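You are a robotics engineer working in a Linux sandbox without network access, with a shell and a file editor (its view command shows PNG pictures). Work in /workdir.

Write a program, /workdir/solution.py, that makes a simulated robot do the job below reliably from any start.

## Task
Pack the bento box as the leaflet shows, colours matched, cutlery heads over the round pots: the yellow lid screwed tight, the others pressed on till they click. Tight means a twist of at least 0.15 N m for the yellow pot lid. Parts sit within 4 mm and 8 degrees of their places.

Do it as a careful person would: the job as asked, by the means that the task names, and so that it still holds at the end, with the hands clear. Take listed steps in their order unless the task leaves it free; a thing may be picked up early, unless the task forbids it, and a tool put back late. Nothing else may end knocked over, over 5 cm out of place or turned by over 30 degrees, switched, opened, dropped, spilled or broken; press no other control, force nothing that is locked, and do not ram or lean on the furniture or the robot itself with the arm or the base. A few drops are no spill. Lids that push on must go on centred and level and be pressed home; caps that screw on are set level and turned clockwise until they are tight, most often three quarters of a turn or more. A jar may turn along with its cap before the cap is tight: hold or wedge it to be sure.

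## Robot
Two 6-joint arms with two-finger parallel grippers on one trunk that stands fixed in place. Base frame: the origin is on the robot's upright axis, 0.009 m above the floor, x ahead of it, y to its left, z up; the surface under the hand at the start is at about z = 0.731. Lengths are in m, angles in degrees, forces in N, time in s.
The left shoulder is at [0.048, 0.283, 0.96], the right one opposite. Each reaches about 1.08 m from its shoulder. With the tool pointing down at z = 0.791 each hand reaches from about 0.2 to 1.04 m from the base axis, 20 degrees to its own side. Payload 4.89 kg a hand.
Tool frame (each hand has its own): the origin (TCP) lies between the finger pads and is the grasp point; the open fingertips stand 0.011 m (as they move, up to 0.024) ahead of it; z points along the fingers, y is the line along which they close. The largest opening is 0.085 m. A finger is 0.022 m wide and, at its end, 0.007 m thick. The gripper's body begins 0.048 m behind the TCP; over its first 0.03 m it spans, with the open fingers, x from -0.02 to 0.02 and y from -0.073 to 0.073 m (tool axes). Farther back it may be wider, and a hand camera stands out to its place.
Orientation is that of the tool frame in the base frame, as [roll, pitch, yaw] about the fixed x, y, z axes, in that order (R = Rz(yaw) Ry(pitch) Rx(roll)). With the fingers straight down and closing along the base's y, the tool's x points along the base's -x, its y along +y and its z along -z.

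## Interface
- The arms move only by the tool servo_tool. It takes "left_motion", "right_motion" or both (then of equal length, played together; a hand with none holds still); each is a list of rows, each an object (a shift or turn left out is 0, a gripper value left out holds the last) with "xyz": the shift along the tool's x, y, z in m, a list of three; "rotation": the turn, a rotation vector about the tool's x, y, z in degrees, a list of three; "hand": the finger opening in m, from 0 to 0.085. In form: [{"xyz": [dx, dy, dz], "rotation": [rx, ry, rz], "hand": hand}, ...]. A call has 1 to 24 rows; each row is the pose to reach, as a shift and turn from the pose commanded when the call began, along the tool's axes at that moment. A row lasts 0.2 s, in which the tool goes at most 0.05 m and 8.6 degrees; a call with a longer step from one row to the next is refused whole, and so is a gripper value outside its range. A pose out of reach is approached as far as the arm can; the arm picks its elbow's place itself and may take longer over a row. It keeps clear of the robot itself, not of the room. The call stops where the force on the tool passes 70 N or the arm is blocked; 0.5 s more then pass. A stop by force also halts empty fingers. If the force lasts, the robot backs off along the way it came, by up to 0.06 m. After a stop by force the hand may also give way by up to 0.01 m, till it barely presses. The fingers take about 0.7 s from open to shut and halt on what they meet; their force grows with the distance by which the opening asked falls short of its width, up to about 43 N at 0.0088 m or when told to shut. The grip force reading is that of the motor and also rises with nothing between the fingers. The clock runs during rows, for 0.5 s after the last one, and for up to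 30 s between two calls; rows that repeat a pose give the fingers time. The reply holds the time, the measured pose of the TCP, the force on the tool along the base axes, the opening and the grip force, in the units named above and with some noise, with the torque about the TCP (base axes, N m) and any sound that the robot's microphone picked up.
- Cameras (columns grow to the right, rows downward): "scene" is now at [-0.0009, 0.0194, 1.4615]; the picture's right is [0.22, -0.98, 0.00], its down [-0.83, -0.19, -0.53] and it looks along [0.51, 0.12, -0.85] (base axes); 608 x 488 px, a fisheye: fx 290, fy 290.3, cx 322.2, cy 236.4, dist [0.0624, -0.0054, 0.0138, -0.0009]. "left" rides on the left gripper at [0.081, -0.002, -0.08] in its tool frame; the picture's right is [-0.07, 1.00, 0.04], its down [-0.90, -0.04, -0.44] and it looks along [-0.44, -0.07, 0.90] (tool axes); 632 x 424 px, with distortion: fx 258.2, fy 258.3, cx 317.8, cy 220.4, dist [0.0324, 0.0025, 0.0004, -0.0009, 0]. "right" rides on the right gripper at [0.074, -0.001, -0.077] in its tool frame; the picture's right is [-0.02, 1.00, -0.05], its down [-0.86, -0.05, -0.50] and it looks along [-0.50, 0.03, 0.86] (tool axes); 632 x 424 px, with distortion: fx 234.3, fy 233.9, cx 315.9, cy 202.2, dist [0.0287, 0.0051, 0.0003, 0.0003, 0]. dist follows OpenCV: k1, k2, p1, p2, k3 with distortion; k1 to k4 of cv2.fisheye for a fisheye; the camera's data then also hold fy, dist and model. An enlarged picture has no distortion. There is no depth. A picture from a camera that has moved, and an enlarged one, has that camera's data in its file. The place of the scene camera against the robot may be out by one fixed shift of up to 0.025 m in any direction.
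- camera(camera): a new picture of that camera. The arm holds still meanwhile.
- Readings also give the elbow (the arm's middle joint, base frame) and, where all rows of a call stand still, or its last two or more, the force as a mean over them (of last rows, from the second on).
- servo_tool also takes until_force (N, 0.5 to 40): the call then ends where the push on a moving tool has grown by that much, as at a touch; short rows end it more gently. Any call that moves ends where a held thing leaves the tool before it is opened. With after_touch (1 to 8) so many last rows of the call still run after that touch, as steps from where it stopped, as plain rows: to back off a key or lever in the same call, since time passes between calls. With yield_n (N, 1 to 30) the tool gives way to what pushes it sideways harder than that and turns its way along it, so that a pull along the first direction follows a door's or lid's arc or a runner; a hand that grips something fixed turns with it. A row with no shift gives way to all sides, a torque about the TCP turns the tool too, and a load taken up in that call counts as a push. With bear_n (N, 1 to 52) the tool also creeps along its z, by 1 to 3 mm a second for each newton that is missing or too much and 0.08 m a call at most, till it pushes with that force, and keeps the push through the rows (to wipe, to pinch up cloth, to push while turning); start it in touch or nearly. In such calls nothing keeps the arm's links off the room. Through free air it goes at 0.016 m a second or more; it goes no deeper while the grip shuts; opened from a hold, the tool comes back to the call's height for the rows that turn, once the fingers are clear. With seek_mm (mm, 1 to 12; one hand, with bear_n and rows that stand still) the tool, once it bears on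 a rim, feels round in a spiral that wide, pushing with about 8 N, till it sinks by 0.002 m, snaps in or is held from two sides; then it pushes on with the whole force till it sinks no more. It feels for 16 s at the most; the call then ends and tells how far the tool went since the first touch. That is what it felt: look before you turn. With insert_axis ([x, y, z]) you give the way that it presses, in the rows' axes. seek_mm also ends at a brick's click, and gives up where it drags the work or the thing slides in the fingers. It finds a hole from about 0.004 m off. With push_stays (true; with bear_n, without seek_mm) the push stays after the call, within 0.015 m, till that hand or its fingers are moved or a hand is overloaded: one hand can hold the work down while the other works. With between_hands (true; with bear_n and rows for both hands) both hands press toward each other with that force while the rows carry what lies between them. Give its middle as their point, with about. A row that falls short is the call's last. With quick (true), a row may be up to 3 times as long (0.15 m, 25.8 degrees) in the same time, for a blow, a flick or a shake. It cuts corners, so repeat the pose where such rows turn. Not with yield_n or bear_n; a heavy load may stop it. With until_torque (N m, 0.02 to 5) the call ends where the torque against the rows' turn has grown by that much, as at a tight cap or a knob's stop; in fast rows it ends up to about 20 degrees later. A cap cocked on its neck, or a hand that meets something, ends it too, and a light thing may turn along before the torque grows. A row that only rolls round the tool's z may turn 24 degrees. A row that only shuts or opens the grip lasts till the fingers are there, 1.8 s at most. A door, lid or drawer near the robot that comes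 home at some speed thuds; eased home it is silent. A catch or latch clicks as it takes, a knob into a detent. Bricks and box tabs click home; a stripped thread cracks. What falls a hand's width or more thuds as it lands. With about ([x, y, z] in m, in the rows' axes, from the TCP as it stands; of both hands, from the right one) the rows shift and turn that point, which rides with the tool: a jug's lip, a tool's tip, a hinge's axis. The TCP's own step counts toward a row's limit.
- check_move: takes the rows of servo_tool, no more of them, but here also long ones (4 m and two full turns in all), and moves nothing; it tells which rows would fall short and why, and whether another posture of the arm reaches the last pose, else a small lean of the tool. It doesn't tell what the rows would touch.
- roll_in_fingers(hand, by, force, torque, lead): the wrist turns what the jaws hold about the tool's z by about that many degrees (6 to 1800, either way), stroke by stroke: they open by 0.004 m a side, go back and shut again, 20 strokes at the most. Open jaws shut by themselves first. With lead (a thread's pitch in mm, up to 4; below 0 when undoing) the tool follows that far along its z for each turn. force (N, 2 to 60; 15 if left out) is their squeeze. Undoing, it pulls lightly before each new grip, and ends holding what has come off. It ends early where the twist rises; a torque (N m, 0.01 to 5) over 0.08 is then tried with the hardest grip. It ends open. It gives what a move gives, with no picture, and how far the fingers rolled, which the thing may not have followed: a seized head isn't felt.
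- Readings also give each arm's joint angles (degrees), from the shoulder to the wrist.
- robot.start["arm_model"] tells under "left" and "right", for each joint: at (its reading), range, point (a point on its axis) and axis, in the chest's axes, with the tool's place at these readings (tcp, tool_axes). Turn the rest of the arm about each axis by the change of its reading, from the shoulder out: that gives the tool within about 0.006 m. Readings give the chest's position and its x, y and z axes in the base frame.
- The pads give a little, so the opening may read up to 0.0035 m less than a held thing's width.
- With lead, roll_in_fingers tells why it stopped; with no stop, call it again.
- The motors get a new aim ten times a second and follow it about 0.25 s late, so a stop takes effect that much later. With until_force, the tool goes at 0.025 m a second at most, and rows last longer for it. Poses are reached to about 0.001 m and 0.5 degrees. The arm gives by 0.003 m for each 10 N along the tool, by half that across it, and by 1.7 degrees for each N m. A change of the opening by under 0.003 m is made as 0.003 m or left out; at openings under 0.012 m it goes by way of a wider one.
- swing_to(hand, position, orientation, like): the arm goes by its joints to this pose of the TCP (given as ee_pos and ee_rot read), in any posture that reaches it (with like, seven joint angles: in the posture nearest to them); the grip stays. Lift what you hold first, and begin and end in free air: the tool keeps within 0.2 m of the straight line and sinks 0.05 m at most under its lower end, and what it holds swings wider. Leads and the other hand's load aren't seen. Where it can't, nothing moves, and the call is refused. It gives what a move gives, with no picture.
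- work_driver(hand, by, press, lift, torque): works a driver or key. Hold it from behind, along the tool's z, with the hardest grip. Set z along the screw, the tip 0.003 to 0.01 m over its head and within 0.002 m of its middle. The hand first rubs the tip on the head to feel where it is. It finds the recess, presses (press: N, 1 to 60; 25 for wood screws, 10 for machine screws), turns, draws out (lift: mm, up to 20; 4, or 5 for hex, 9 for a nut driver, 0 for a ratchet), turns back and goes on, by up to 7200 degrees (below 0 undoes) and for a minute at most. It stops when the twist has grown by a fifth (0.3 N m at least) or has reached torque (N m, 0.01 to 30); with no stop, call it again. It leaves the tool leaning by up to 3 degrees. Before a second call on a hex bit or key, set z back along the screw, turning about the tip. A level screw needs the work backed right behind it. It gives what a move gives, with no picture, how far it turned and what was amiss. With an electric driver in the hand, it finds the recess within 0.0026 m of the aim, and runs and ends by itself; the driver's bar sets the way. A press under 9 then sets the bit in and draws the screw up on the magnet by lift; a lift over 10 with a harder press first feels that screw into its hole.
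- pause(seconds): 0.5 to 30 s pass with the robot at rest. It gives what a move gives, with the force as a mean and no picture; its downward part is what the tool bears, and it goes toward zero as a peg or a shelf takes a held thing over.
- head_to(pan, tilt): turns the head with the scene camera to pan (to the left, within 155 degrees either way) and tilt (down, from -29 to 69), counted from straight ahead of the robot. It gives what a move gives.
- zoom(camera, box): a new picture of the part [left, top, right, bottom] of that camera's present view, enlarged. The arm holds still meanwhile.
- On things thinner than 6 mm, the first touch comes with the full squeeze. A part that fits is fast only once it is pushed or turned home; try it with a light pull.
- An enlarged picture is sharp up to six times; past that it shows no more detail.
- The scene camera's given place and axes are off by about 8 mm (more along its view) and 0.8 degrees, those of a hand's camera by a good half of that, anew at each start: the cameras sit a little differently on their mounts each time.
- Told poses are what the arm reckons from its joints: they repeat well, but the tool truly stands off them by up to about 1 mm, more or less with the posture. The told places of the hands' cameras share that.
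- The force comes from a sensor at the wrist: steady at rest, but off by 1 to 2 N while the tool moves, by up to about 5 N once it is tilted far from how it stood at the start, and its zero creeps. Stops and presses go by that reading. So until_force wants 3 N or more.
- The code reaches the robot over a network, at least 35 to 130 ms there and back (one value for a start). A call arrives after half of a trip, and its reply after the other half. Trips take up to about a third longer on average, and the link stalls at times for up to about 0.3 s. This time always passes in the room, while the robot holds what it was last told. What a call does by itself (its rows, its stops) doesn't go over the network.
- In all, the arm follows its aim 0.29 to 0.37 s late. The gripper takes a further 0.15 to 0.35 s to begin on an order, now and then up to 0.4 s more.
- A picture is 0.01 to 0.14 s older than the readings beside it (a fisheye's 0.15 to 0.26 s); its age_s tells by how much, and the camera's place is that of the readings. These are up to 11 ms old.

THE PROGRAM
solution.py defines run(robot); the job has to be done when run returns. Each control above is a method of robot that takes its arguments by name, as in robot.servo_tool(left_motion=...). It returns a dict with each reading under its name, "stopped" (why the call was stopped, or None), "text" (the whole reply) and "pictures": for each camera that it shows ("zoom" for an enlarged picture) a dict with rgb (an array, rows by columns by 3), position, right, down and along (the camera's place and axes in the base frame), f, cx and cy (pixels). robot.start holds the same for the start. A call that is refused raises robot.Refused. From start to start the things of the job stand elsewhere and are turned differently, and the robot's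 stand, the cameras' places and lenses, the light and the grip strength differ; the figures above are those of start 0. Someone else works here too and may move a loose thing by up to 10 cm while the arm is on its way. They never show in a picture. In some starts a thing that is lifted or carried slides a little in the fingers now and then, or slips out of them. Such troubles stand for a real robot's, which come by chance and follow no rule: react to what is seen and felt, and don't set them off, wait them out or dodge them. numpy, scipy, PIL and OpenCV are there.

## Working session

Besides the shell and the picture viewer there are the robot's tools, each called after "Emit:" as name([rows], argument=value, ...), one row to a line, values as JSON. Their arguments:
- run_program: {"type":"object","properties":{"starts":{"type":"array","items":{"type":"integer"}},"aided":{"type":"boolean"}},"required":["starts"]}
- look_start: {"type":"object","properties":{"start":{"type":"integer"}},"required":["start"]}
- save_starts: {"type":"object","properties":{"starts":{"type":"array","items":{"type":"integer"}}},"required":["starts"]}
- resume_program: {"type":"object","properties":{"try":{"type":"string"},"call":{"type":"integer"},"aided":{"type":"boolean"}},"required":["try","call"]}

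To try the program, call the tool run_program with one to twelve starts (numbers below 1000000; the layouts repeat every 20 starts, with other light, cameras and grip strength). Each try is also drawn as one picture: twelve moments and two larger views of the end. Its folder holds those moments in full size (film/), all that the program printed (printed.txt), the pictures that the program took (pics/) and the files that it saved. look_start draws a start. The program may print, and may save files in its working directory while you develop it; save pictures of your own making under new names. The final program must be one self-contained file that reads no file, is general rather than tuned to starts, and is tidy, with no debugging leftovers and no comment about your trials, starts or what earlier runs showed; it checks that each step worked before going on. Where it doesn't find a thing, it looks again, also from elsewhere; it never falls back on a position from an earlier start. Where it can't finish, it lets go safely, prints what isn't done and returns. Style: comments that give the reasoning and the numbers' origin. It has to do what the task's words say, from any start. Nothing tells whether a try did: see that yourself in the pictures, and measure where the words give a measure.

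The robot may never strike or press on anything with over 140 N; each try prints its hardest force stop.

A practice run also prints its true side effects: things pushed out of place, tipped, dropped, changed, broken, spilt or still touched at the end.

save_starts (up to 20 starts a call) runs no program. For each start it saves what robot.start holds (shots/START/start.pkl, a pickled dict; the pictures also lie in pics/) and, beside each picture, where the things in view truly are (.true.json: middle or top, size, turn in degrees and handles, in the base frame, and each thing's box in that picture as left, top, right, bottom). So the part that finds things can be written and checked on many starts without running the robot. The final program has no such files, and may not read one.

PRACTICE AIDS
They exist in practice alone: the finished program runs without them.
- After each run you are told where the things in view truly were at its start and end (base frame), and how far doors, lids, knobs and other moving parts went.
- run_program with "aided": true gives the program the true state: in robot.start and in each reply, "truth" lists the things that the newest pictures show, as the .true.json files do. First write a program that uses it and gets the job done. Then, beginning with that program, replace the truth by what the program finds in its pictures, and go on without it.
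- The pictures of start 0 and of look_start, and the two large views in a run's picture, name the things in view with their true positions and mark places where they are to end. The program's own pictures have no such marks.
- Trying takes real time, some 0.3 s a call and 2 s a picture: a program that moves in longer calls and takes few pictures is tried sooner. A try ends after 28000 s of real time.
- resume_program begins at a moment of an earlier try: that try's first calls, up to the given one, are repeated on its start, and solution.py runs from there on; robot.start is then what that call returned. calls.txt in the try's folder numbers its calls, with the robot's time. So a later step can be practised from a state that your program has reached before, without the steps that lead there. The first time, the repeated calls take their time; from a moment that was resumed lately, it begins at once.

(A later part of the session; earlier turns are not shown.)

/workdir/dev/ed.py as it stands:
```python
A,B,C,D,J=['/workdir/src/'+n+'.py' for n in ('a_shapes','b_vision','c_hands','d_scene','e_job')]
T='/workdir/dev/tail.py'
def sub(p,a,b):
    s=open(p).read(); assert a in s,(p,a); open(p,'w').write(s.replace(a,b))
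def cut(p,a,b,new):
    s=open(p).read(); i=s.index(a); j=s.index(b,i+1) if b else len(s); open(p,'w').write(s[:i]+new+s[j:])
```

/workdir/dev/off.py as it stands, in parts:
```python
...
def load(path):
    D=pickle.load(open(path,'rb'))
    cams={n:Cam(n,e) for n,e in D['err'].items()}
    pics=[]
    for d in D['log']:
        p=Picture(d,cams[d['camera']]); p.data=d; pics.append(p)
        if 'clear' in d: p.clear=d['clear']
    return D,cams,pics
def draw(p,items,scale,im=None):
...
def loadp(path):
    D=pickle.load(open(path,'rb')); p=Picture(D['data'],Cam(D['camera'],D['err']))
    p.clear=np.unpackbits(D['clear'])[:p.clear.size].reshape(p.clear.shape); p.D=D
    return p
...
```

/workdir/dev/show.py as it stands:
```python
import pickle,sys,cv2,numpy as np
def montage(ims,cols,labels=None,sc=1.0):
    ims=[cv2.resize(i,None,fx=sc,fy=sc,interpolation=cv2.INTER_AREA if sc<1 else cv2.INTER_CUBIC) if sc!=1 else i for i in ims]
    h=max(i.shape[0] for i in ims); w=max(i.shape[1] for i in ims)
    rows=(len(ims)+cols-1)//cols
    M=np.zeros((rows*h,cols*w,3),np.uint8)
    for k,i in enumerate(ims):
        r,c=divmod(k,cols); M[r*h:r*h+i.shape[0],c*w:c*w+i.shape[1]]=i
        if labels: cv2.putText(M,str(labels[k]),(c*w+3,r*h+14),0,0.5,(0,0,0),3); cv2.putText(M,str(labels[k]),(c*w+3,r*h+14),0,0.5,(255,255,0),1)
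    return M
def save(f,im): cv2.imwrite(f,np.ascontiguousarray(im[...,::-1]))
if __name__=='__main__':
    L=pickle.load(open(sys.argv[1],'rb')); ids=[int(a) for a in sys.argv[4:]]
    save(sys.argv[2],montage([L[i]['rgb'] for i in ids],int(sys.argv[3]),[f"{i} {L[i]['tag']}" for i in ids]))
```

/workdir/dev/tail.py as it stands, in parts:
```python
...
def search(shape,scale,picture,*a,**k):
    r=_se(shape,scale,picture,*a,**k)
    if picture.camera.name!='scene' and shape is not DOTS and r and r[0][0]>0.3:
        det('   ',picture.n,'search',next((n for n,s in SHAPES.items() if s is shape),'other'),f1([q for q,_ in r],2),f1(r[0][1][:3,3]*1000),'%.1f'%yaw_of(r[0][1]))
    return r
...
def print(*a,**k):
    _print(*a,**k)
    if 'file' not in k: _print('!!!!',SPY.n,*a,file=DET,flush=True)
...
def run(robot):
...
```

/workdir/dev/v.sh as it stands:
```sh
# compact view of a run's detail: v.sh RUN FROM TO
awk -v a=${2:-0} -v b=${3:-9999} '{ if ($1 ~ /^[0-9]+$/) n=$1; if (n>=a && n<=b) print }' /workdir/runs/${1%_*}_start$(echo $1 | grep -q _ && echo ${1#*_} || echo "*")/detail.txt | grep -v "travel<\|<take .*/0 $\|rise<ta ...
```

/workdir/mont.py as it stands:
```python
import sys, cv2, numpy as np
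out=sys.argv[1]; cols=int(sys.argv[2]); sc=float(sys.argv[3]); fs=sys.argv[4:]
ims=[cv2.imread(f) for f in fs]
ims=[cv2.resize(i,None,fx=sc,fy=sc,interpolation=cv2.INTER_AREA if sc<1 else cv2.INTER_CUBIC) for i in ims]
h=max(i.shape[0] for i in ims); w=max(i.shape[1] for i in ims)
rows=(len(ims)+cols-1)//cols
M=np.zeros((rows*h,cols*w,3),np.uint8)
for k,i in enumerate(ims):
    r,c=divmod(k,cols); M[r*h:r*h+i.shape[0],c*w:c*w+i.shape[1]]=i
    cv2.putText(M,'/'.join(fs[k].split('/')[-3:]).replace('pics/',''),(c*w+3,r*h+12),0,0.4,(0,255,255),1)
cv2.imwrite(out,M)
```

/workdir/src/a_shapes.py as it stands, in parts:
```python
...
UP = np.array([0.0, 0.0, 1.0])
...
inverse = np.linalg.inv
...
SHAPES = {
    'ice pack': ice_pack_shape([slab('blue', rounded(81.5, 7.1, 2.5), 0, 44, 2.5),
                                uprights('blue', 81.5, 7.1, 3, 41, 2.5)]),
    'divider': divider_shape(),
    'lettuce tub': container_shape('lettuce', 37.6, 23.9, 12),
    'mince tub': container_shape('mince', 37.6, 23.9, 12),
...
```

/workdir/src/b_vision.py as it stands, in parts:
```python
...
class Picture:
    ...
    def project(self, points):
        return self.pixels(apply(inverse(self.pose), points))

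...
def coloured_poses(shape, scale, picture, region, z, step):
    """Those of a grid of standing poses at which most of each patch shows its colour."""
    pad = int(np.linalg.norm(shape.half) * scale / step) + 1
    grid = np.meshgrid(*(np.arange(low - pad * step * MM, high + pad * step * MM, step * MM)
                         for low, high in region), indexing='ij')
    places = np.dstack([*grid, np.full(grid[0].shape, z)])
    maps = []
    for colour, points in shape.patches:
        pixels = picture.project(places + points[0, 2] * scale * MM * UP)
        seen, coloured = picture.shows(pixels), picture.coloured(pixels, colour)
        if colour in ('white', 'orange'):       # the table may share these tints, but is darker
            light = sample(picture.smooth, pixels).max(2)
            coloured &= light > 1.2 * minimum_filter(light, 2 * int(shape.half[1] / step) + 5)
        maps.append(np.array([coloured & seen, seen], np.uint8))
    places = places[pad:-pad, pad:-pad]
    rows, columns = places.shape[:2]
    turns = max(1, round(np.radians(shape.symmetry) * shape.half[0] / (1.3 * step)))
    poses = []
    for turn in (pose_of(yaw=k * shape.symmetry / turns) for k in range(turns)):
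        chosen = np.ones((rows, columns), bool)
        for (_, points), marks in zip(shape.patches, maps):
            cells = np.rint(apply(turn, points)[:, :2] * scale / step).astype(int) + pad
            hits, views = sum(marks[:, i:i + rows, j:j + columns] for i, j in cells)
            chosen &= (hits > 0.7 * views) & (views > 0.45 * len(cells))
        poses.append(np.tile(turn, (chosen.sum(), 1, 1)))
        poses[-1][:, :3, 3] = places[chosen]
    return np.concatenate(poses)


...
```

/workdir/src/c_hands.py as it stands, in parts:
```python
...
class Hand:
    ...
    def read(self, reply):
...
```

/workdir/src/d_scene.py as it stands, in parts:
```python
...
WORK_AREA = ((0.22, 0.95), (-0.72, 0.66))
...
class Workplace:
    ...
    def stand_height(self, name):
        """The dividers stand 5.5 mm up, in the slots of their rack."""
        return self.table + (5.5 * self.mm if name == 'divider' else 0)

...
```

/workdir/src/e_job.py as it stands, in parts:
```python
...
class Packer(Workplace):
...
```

View /workdir/tmp/a.png

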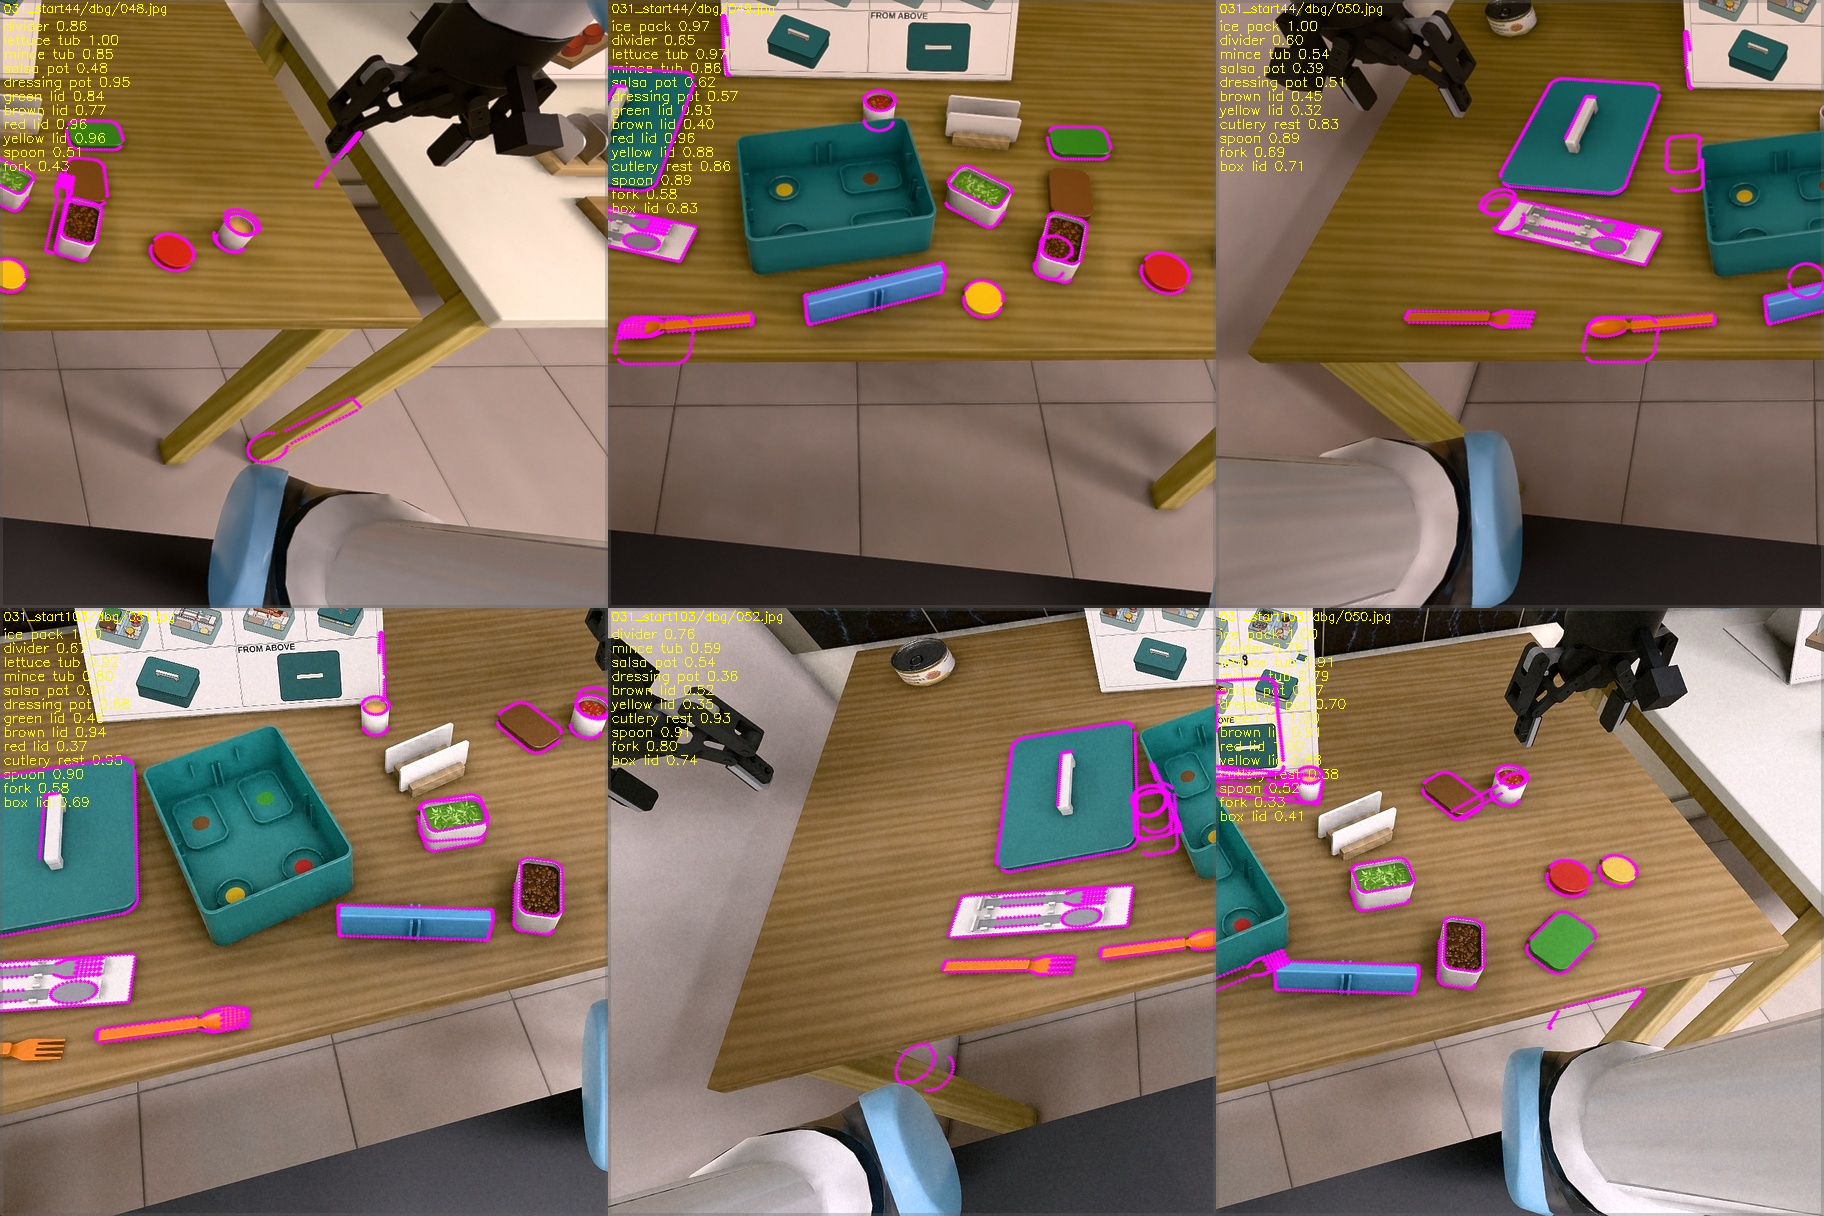

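```bash
cd /workdir && cat > dev/surv.py <<'EOF'
# head survey offline on all saved runs
exec(open('/workdir/dev/off.py').read())
import os,re
from multiprocessing import Pool
TN={'spoon':'travel spoon','fork':'travel fork','green lid':'green tub lid','brown lid':'brown tub lid','red lid':'red pot lid','yellow lid':'yellow pot lid','box lid':'bento lid'}
def setup(run):
    st=sorted(int(f[:-4]) for f in os.listdir(run+'/state'))[0]
    S=pickle.load(open(f'{run}/state/{st}.pkl','rb'))
    w=Packer.__new__(Packer); w.disproved=[]; w.__dict__.update(S['d']); w.disproved=[]
    pics=[loadp(f'{run}/dbg/{n:03d}.pkl') for n in (st-4,st-3,st-2)]
    for p in pics: p.camera.error=S['err'][0]
    truth={}
    for p in pics:
        for t in p.D['truth'] or []: truth[(t['name'],round(t['centre'][0],2),round(t['centre'][1],2))]=t
    return w,pics,list(truth.values())
def runs(pat): return [r for r in sorted(glob.glob(f'/workdir/runs/{pat}_start*')) if os.path.isdir(r+'/state') and os.path.exists(r+'/dbg/003.pkl')]
EOF
cat > dev/surv1.py <<'EOF'
exec(open('/workdir/dev/surv.py').read())
def one(run):
    w,pics,truth=setup(run)
    T=[t for t in truth if t['name']=='divider']
    if not T: return run[-12:]+' no truth'
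    out=[]
    for p in pics:
        for q,pose in search(SHAPES['divider'],w.scale,p,WORK_AREA,w.stand_height('divider'),rise=8.0,count=12):
            d=[np.linalg.norm(np.array(t['centre'][:2])-pose[:2,3]) for t in T]
            x,y,_=(inverse(w.leaflet)@pose)[:3,3]
            out.append((q,'T%d'%np.argmin(d) if min(d)<0.014 else 't' if min(d)<0.06 else 'L' if x>-0.01 and abs(y)<w.leaflet_half+0.05+0.5*x else 'f'))
    out.sort(reverse=True)
    return run[-12:]+' '+' '.join('%s:%.2f'%(k,q) for q,k in [o for o in out if o[1]!='L'][:7])+' | L %.2f'%max([q for q,k in out if k=='L']+[0])
if __name__=='__main__':
    with Pool(os.cpu_count()) as P:
        for l in P.imap(one,runs(sys.argv[1])): print(l)
EOF
nproc; time python3 dev/surv1.py '0[23]*'; grep -h "search divider" runs/02[1-9]*/detail.txt runs/031_start{102,122,69}/detail.txt | awk '{print $4}' | tr -d '[]' | sort | uniq -c | awk '{printf "%s:%s ",$2,$1}'
```

```text
2
0.41:1 0.44:1 0.51:1 0.57:1 0.58:1 0.71:1 0.72:1 0.75:1 0.83:3 0.86:1 0.87:1 0.89:1 0.90:2 0.91:3 0.93:1 0.94:4 0.96:3 0.97:1 0.98:2 1.00:103 multiprocessing.pool.RemoteTraceback: 
"""
Traceback (most recent call last):
  File "/workdir/dev/surv1.py", line 3, in one
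    w,pics,truth=setup(run)
                 ~~~~~^^^^^
  File "<string>", line 10, in setup
  File "<string>", line 27, in loadp
FileNotFoundError: [Errno 2] No such file or directory: '/workdir/runs/020_start4/dbg/037.pkl'
"""

The above exception was the direct cause of the following exception:

Traceback (most recent call last):
  File "/workdir/dev/surv1.py", line 16, in <module>
    for l in P.imap(one,runs(sys.argv[1])): print(l)
             ~~~~~~^^^^^^^^^^^^^^^^^^^^^^^
FileNotFoundError: [Errno 2] No such file or directory: '/workdir/runs/020_start4/dbg/037.pkl'

real	0m0.398s
user	0m0.461s
sys	0m0.076s
```

```bash
cd /workdir && python3 - <<'EOF'
s=open('dev/surv.py').read()
s=s.replace("if os.path.isdir(r+'/state') and os.path.exists(r+'/dbg/003.pkl')]","if os.path.isdir(r+'/state') and os.path.exists(r+'/dbg/003.pkl') and '020_' not in r]")
s=s.replace("for n in (st-4,st-3,st-2)]","for n in range(st-4,st+1) if os.path.exists(f'{run}/dbg/{n:03d}.pkl')][:3]")
open('dev/surv.py','w').write(s)
EOF
time python3 dev/surv1.py '0[23]*' 2>&1 | tail -40
```

```text
multiprocessing.pool.RemoteTraceback: 
"""
Traceback (most recent call last):
  File "/workdir/dev/surv1.py", line 10, in one
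    x,y,_=(inverse(w.leaflet)@pose)[:3,3]
                   ^^^^^^^^^
AttributeError: 'Packer' object has no attribute 'leaflet'
"""

The above exception was the direct cause of the following exception:

Traceback (most recent call last):
  File "/workdir/dev/surv1.py", line 16, in <module>
    for l in P.imap(one,runs(sys.argv[1])): print(l)
             ~~~~~~^^^^^^^^^^^^^^^^^^^^^^^
AttributeError: 'Packer' object has no attribute 'leaflet'
real	0m0.612s
user	0m0.951s
sys	0m0.117s
```

```bash
cd /workdir && ls -d runs/02* runs/03* | tr '\n' ' '; time python3 dev/surv1.py '02[5-9]' 2>&1 | tail -40;  python3 dev/surv1.py '03*' 2>&1 | tail
```

```text
runs/020_start4 runs/020_start5 runs/020_start7 runs/020_start9 runs/021_start5 runs/021_start7 runs/021_start9 runs/022_start1 runs/022_start2 runs/022_start29 runs/022_start3 runs/022_start6 runs/022_start8 runs/023_start29 runs/024_start20 runs/024_start24 runs/024_start25 runs/024_start27 runs/024_start28 runs/024_start29 runs/025_start20 runs/025_start24 runs/025_start25 runs/025_start27 runs/025_start28 runs/025_start29 runs/026_start21 runs/026_start22 runs/026_start23 runs/026_start25 runs/026_start26 runs/026_start49 runs/027_start22 runs/028_start40 runs/028_start42 runs/028_start43 runs/028_start44 runs/028_start47 runs/028_start48 runs/031_start102 runs/031_start103 runs/031_start122 runs/031_start44 runs/031_start67 runs/031_start69 /025_start20 f:0.77 f:0.69 f:0.66 f:0.64 f:0.62 f:0.60 f:0.60 | L 0.00
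/025_start24 f:0.71 f:0.69 f:0.69 f:0.67 f:0.67 f:0.60 f:0.54 | L 0.70
/025_start25 f:0.61 f:0.61 f:0.61 f:0.60 f:0.59 f:0.58 f:0.55 | L 0.00
/025_start27 T1:1.00 T1:1.00 T1:1.00 T0:1.00 T0:0.97 t:0.84 T1:0.83 | L 0.63
/025_start28 f:1.00 f:0.72 f:0.69 f:0.69 f:0.62 f:0.60 f:0.57 | L 0.73
/025_start29 T0:1.00 T1:0.99 f:0.84 f:0.69 f:0.67 f:0.67 f:0.63 | L 0.67
/026_start21 T1:0.94 T1:0.94 T0:0.90 T0:0.90 T0:0.90 t:0.67 f:0.65 | L 0.70
/026_start22 T0:1.00 T0:1.00 T1:0.98 T1:0.98 T1:0.96 T1:0.96 T1:0.92 | L 0.65
/026_start23 T1:1.00 T1:1.00 T0:1.00 T0:1.00 f:0.64 f:0.61 f:0.56 | L 0.78
/026_start25 f:0.61 f:0.59 f:0.56 f:0.56 f:0.56 f:0.46 f:0.44 | L 0.63
/026_start26 f:1.00 T1:1.00 T1:1.00 f:0.99 f:0.96 T0:0.94 T0:0.94 | L 0.65
/026_start49 T1:1.00 T0:1.00 f:0.67 f:0.63 f:0.61 f:0.58 f:0.53 | L 0.69
/028_start40 f:0.77 f:0.70 f:0.66 f:0.65 f:0.64 f:0.59 f:0.52 | L 0.67
/028_start42 T0:1.00 T0:1.00 T1:0.96 T1:0.96 T1:0.96 T1:0.96 f:0.87 | L 0.87
/028_start43 T1:1.00 T1:1.00 T0:1.00 f:0.88 f:0.79 f:0.63 f:0.63 | L 0.67
/028_start44 f:0.72 f:0.72 f:0.56 f:0.56 f:0.55 f:0.53 f:0.50 | L 0.67
/028_start47 T1:1.00 T1:1.00 T1:1.00 T0:1.00 T0:1.00 f:0.67 f:0.61 | L 0.70
/028_start48 f:0.65 f:0.59 f:0.58 f:0.57 f:0.57 f:0.56 f:0.55 | L 0.71
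031_start102 T0:1.00 T0:1.00 T1:0.98 T1:0.94 f:0.87 f:0.85 f:0.75 | L 0.67
031_start103 f:0.76 f:0.53 f:0.53 f:0.47 f:0.46 f:0.45 f:0.44 | L 0.69
031_start122 T1:1.00 T0:1.00 T0:1.00 T0:1.00 T0:1.00 T1:0.96 f:0.87 | L 0.61
/031_start44 f:0.69 f:0.58 f:0.58 f:0.56 f:0.56 f:0.53 f:0.50 | L 0.67
/031_start67 T1:1.00 T1:1.00 T0:1.00 T0:1.00 T0:1.00 T1:0.93 T1:0.84 | L 0.68
/031_start69 T1:1.00 T0:1.00 f:0.73 f:0.65 f:0.61 f:0.57 f:0.53 | L 0.69
real	0m6.361s
user	0m11.728s
sys	0m0.719s
```

```bash
cd /workdir && python3 - <<'EOF'
exec(open('dev/ed.py').read())
sub(B,"""            coloured &= light > 1.2 * minimum_filter(light, 2 * int(shape.half[1] / step) + 5)""",
"""            across = 2 * int((shape.half[1] + shape.height) / step) + 5
            coloured &= light > 1.2 * minimum_filter(light, across)""")
EOF
python3 dev/surv1.py '02[5-9]' 2>&1 | tail -40;  python3 dev/surv1.py '03*' 2>&1 | tail
```

```text
/025_start20 T1:1.00 T1:1.00 T0:1.00 T0:1.00 T1:0.97 T1:0.97 f:0.69 | L 0.00
/025_start24 T0:1.00 T0:1.00 T0:1.00 T0:1.00 T1:0.93 T1:0.86 T1:0.86 | L 0.69
/025_start25 T0:0.95 T0:0.93 T1:0.71 T1:0.71 f:0.66 f:0.66 f:0.65 | L 0.00
/025_start27 T1:1.00 T1:1.00 T0:1.00 T0:0.97 t:0.84 f:0.67 f:0.63 | L 0.67
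/025_start28 T0:1.00 T1:0.94 f:0.75 f:0.71 t:0.71 t:0.61 f:0.57 | L 0.74
/025_start29 T0:1.00 T1:0.99 f:0.84 f:0.67 f:0.65 f:0.63 f:0.63 | L 0.74
/026_start21 T1:0.94 T1:0.94 T0:0.90 T0:0.90 t:0.67 f:0.63 f:0.63 | L 0.67
/026_start22 T0:1.00 T0:1.00 T1:0.98 T1:0.96 T1:0.90 f:0.84 f:0.81 | L 0.63
/026_start23 T1:1.00 T1:1.00 T0:1.00 T0:1.00 T0:0.78 T0:0.78 f:0.75 | L 0.78
/026_start25 T0:0.95 T0:0.94 T1:0.71 T1:0.71 f:0.63 f:0.59 f:0.56 | L 0.71
/026_start26 f:1.00 T1:1.00 T1:1.00 f:0.96 T0:0.94 T0:0.94 f:0.82 | L 0.65
/026_start49 T1:1.00 T0:1.00 f:0.84 f:0.76 f:0.75 f:0.75 f:0.65 | L 0.75
/028_start40 T1:1.00 T1:1.00 T1:1.00 T0:1.00 T0:1.00 T1:0.70 f:0.67 | L 0.74
/028_start42 T0:1.00 T0:1.00 T1:0.96 T1:0.96 T1:0.96 f:0.87 f:0.87 | L 0.87
/028_start43 T1:1.00 T1:1.00 T0:1.00 T0:1.00 T0:0.76 T0:0.76 T0:0.71 | L 0.68
/028_start44 T0:1.00 T0:0.99 T0:0.99 T1:0.90 T1:0.89 T1:0.89 f:0.72 | L 0.67
/028_start47 T1:1.00 T1:1.00 T0:1.00 T0:1.00 T0:1.00 f:0.76 f:0.67 | L 0.75
/028_start48 T0:1.00 T1:0.94 t:0.76 T0:0.73 f:0.72 f:0.65 f:0.64 | L 0.73
031_start102 T0:1.00 T0:1.00 T1:0.98 T1:0.94 f:0.87 f:0.85 f:0.75 | L 0.61
031_start103 T1:1.00 T1:1.00 T0:1.00 T0:1.00 f:0.76 T0:0.76 T0:0.75 | L 0.67
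031_start122 T1:1.00 T0:1.00 T0:1.00 T1:0.96 f:0.87 f:0.84 f:0.73 | L 0.61
/031_start44 T0:1.00 T0:0.99 T1:0.94 T1:0.93 T1:0.89 f:0.69 f:0.68 | L 0.67
/031_start67 T1:1.00 T1:1.00 T0:1.00 T0:1.00 T1:0.93 T1:0.84 f:0.56 | L 0.68
/031_start69 T1:1.00 T0:1.00 f:0.84 f:0.76 f:0.73 f:0.66 f:0.65 | L 0.74
```

```bash
cd /workdir && cat dev/show.py && cat > dev/surv2.py <<'EOF'
exec(open('/workdir/dev/surv.py').read())
def one(run):
    w,pics,truth=setup(run)
    T=[t for t in truth if t['name']=='divider']
    out=[]
    for p in pics:
        for q,pose in search(SHAPES['divider'],w.scale,p,WORK_AREA,w.stand_height('divider'),rise=8.0,count=8):
            d=[np.linalg.norm(np.array(t['centre'][:2])-pose[:2,3]) for t in T]
            x,y,_=(inverse(w.leaflet)@pose)[:3,3]
            if min(d)>0.014 and q>0.74 and not (x>-0.01 and abs(y)<w.leaflet_half+0.05+0.5*x):
                im=draw(p,[(SHAPES['divider'],pose)],w.scale); u,v=p.project(pose[:3,3]+0.02*UP).astype(int)
                im=cv2.copyMakeBorder(im,90,90,90,90,0); u=np.clip(u,0,607);v=np.clip(v,0,607)
                im=im[v:v+180,u:u+180].copy(); cv2.putText(im,run[-8:]+' %.2f'%q,(2,12),0,0.4,(255,255,0)); out.append((q,im))
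    return [i for q,i in sorted(out,key=lambda e:-e[0])[:3]]
if __name__=='__main__':
    with Pool(2) as P: ims=sum(P.map(one,runs('02[5-9]')+runs('03*')),[])
    ims=[cv2.resize(i,(180,180)) for i in ims][:32]
    while len(ims)%8: ims.append(ims[0]*0)
    cv2.imwrite('/workdir/tmp/a.png',np.vstack([np.hstack(ims[k:k+8]) for k in range(0,len(ims),8)])[...,::-1])
EOF
python3 dev/surv2.py
```

```text
import pickle,sys,cv2,numpy as np
def montage(ims,cols,labels=None,sc=1.0):
    ims=[cv2.resize(i,None,fx=sc,fy=sc,interpolation=cv2.INTER_AREA if sc<1 else cv2.INTER_CUBIC) if sc!=1 else i for i in ims]
    h=max(i.shape[0] for i in ims); w=max(i.shape[1] for i in ims)
    rows=(len(ims)+cols-1)//cols
    M=np.zeros((rows*h,cols*w,3),np.uint8)
    for k,i in enumerate(ims):
        r,c=divmod(k,cols); M[r*h:r*h+i.shape[0],c*w:c*w+i.shape[1]]=i
        if labels: cv2.putText(M,str(labels[k]),(c*w+3,r*h+14),0,0.5,(0,0,0),3); cv2.putText(M,str(labels[k]),(c*w+3,r*h+14),0,0.5,(255,255,0),1)
    return M
def save(f,im): cv2.imwrite(f,np.ascontiguousarray(im[...,::-1]))
if __name__=='__main__':
    L=pickle.load(open(sys.argv[1],'rb')); ids=[int(a) for a in sys.argv[4:]]
    save(sys.argv[2],montage([L[i]['rgb'] for i in ids],int(sys.argv[3]),[f"{i} {L[i]['tag']}" for i in ids]))
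```

View /workdir/tmp/a.png

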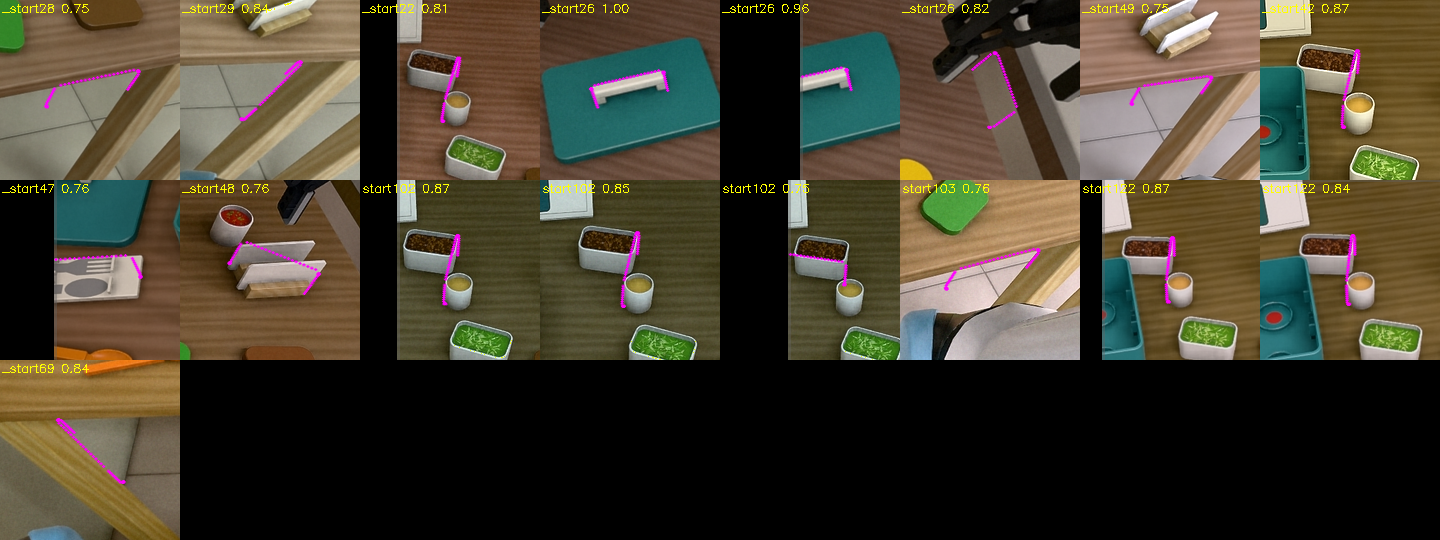

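```bash
cd /workdir && W=200 sh dev/v.sh 031_67 56 74; python3 mont.py tmp/a.png 3 0.9 runs/031_start67/dbg/06[5-7].jpg runs/031_start44/dbg/066.jpg; cat dev/held.py | head -40
```

```text
 56 search ice pack [0.90 0.53] [355.3 43.8 747.5] 77.9
== approach ice pack [355.3 43.8 747.2] 77.9 merit 8.2 room 16.9
 59 fit take ice pack 0.87 d [-0.2 -0.3 0.3] [0.0 0.0 -0.0] at [355.5 43.5 747.5] 77.9
61 l fingers<grips<take 2 p [355.9 43.8 796.0] [179.9 0.2 -102.1] F [-0.1 -0.4 0.2] T [0.06 -0.03 0.02] w 24.5/36 
62 l move<rise<lift 5 p [356.1 44.1 815.6] [179.9 0.2 -102.1] F [0.2 -0.5 -1.8] T [0.07 0.03 -0.01] w 24.5/35 
63 l move<lift 7 p [355.5 44.1 879.4] [179.9 0.2 -102.1] F [0.0 0.2 -1.8] T [-0.02 0.00 -0.01] w 24.5/36 
 65 fit find_box box 0.98 d [0.3 -0.3 0.2] [0.0 0.0 0.0] at [543.4 33.3 747.5] 168.1
 66 fit held ice pack 0.76 d [-1.3 0.9 -0.1] [0.2 0.0 0.0] at [542.5 32.8 831.2] 78.4
 66 fit held ice pack 0.64 d [-0.1 1.5 -5.9] [0.1 0.0 0.0] at [542.2 34.1 825.4] 78.4
 66 fit held ice pack 0.65 d [-0.2 1.6 -1.1] [0.1 0.0 0.0] at [542.1 34.1 825.2] 78.4
 66 fit held ice pack 0.64 d [-0.1 1.6 3.4] [0.1 0.0 0.0] at [542.1 34.1 824.7] 78.4
 66 fit held ice pack 0.80 d [-0.9 1.5 -1.4] [0.1 0.1 0.0] at [542.0 33.3 825.9] 78.4
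 66 fit held ice pack 0.65 d [-4.2 1.5 -1.5] [0.1 -0.2 -0.0] at [542.6 35.9 825.8] 78.4
 66 fit held ice pack 0.75 d [1.9 1.4 -0.9] [0.1 -0.3 -0.0] at [541.5 30.2 826.4] 78.4
== held ice pack seen [0.9 1.4 5.4] tilt 0.3 true [0.2 0.6 -1.3] 0
67 l move<set_in 2 p [544.4 35.2 885.1] [-179.8 -0.2 -101.6] F [-0.4 -0.4 -1.9] T [0.06 -0.05 0.00] w 24.5/36 
68 l feel<lower<set_in 2 p [544.8 34.2 878.0] [-179.8 -0.2 -101.6] F [0.2 -0.2 -1.0] T [0.03 0.02 0.00] w 24.5/36 
69 l feel<lower<set_in 24 p [544.9 33.8 842.5] [-179.8 0.3 -102.1] F [0.1 -0.2 -0.1] T [0.03 0.02 0.00] w 24.5/36 
70 l feel<lower<set_in 24 p [545.2 34.1 806.6] [-179.8 0.3 -102.1] F [0.0 -0.8 -1.2] T [0.11 0.01 0.01] w 24.5/36 
71 l feel<lower<set_in 4 p [545.2 34.1 800.7] [-179.9 0.3 -102.1] F [-0.3 -0.2 -0.9] T [0.03 -0.03 0.01] w 24.5/36 
== lower ice pack False off [0.1 -0.2 4.8] [-0.0 -0.2 0.2]
72 l move<set_in 13 p [544.8 34.4 885.1] [-179.8 0.3 -102.1] F [-0.4 -0.2 -1.9] T [0.03 -0.05 -0.01] w 24.5/36 
 74 fit find_box box 1.00 d [-0.5 -0.7 0.3] [0.0 0.0 -0.2] at [544.0 33.8 747.5] 167.9
exec(open('/workdir/dev/off.py').read())
import re as R
from multiprocessing import Pool
TN={'spoon':'travel spoon','fork':'travel fork','green lid':'green tub lid','brown lid':'brown tub lid','red lid':'red pot lid','yellow lid':'yellow pot lid','box lid':'bento lid'}
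def job(run):
    S=pickle.load(open(glob.glob(run+'/state/*.pkl')[0],'rb')); out=[]; prev=None
    for m in R.finditer(r'(\d+) fit held ([a-z ]+) \d\.\d\d|== (approach)',open(run+'/detail.txt').read()):
        if m[3]: prev=None; continue
        if prev: continue
        prev=n=int(m[1]); name=m[2]
        if len(sys.argv)>2 and name not in sys.argv[2:]: continue
        p=loadp(f'{run}/dbg/{n:03d}.pkl')
        class Rb: start=S['start']
        h=Hand(Rb,p.camera.name); h.pose=p.told@inverse(h.mount); h.look=lambda *a,**k:p
        w=Packer.__new__(Packer); w.scale=S['d']['scale']
        held=inverse(h.pose)@p.D['fits'][0][2]; held[:3,:3]=held[:3,:3].round(); held[1,3]=0
        t=min((t for t in p.D['truth'] if t['name']==TN.get(name,name)),key=lambda t:np.linalg.norm(t['centre']-h.position))
        mid=(0,0,{'box lid':18.1}.get(name,SHAPES[name].height/2)*w.mm)
        slid=np.linalg.norm(apply(h.pose@held,mid)-t['centre'])>0.003
        for off in ((0,0,0),) if slid else ((0,0,0),(0,0,-7.5),(0,0,-4),(5,0,-4)):
            try:
                r=w.sight_held(h,name,pose_of(np.multiply(off,MM))@held)
                e=1000*(apply(r,mid)-apply(inverse(h.pose),t['centre'])); tl=tilt_of(h.pose@r)
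            except Setback: e=np.full(3,99.);tl=0
            out.append((name,off,run[-11:],n,e,tl-t['tilt']))
    return out
if __name__=='__main__':
    runs=[r for r in sorted(glob.glob('/workdir/runs/'+sys.argv[1]+'_*')) if not r.endswith('022_start29')]
    res=sum(Pool(2).map(job,runs),[])
    for name in SHAPES:
        rs=[r for r in res if r[0]==name]
        if not rs: continue
        bad=[r for r in rs if abs(r[4][0])>2.5 or abs(r[4][2])>3 or abs(r[5])>2]
        print(name,len(rs),'bad',len(bad),'still',sum(r[1]==(0,0,0) for r in bad),'down',sum(r[1][0]==0 for r in bad),*['%s:%d %s %s %.0f;'%(r[2].replace('start',''),r[3],r[1][::2],f1(r[4][::2],0),r[5]) for r in sorted(bad,key=lambda r:(r[1][0]!=0,r[1]!=(0,0,0)))[:3]])
```

View /workdir/tmp/a.png

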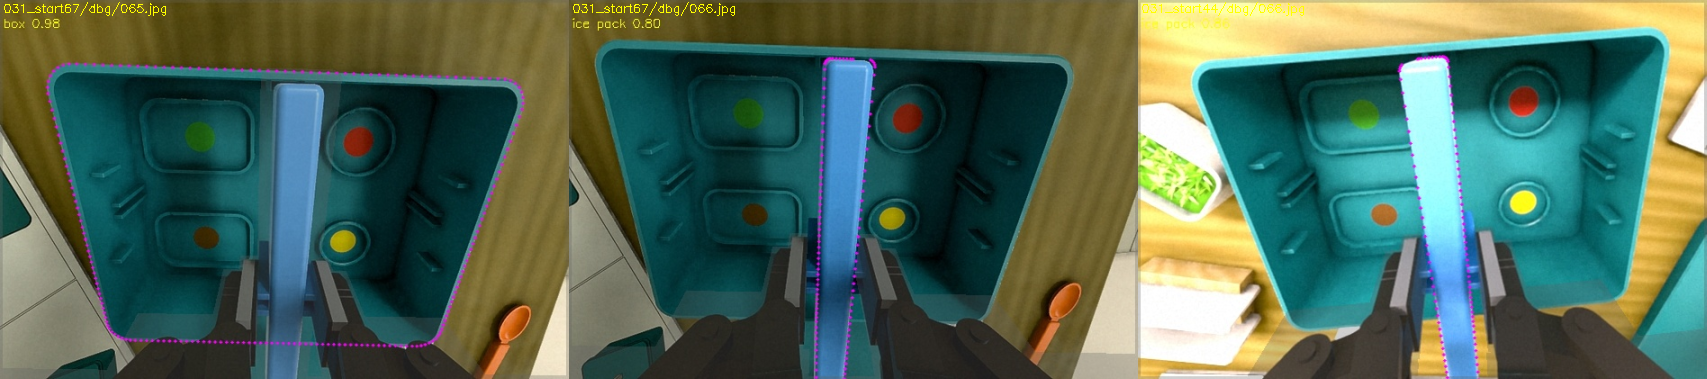

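```bash
cd /workdir && grep -H -A1 "search divider \[0\.[3-7]" runs/02[1-9]*/detail.txt runs/031_start{102,122,69}/detail.txt | cut -c1-170
```

```text
runs/022_start1/detail.txt:    75 search divider [0.71] [402.6 -548.6 746.6] 132.3
runs/022_start1/detail.txt-76 r move<travel<approach 5  p [403.0 -547.8 856.9] [179.7 -0.1 132.4] F [0.0 0.1 0.4] T [-0.01 -0.01 0.03] w 84.8/0 
--
runs/022_start1/detail.txt:    104 search divider [0.72] [429.3 -524.0 746.6] 132.3
runs/022_start1/detail.txt-105 r move<travel<approach 5  p [428.7 -523.8 857.8] [180.0 0.2 132.5] F [-0.3 0.0 0.2] T [0.02 -0.03 0.03] w 85.2/0 
--
runs/025_start24/detail.txt:    82 search divider [0.58] [775.7 -139.9 751.4] 88.1
runs/025_start24/detail.txt-83 r move<travel<approach 5  p [775.2 -139.2 861.9] [179.9 0.0 -91.9] F [-0.1 0.3 0.4] T [-0.03 -0.02 0.03] w 85.2/0 
--
runs/026_start26/detail.txt:    112 search divider [0.51 0.49 0.18] [633.5 416.1 737.9] 122.0
runs/026_start26/detail.txt-113 l move<travel<approach 5  p [634.1 415.9 850.6] [179.8 0.1 122.0] F [1.1 0.1 0.5] T [-0.02 0.17 0.02] w 85.1/0 
runs/026_start26/detail.txt:    114 search divider [0.41 0.39 0.00] [624.6 427.6 737.9] 122.7
runs/026_start26/detail.txt:    115 search divider [0.44 0.39 0.15] [632.4 432.0 737.9] 112.6
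runs/026_start26/detail.txt-!!!! 115 the divider is not where it was seen; trying again
--
runs/026_start26/detail.txt:    125 search divider [0.57] [523.9 -238.5 738.0] 25.4
runs/026_start26/detail.txt-126 r move<travel<approach 4  p [524.1 -238.8 850.5] [-179.9 0.2 -154.6] F [0.6 -0.6 0.0] T [0.06 0.11 -0.03] w 85.1/0 
--
runs/028_start43/detail.txt:    113 search divider [0.75 0.50] [603.7 -283.1 749.4] 104.8
runs/028_start43/detail.txt-114 r move<travel<approach 5  p [603.7 -283.1 862.7] [179.9 0.2 104.8] F [0.1 -0.4 -0.1] T [0.04 0.01 -0.01] w 85.0/0 
```

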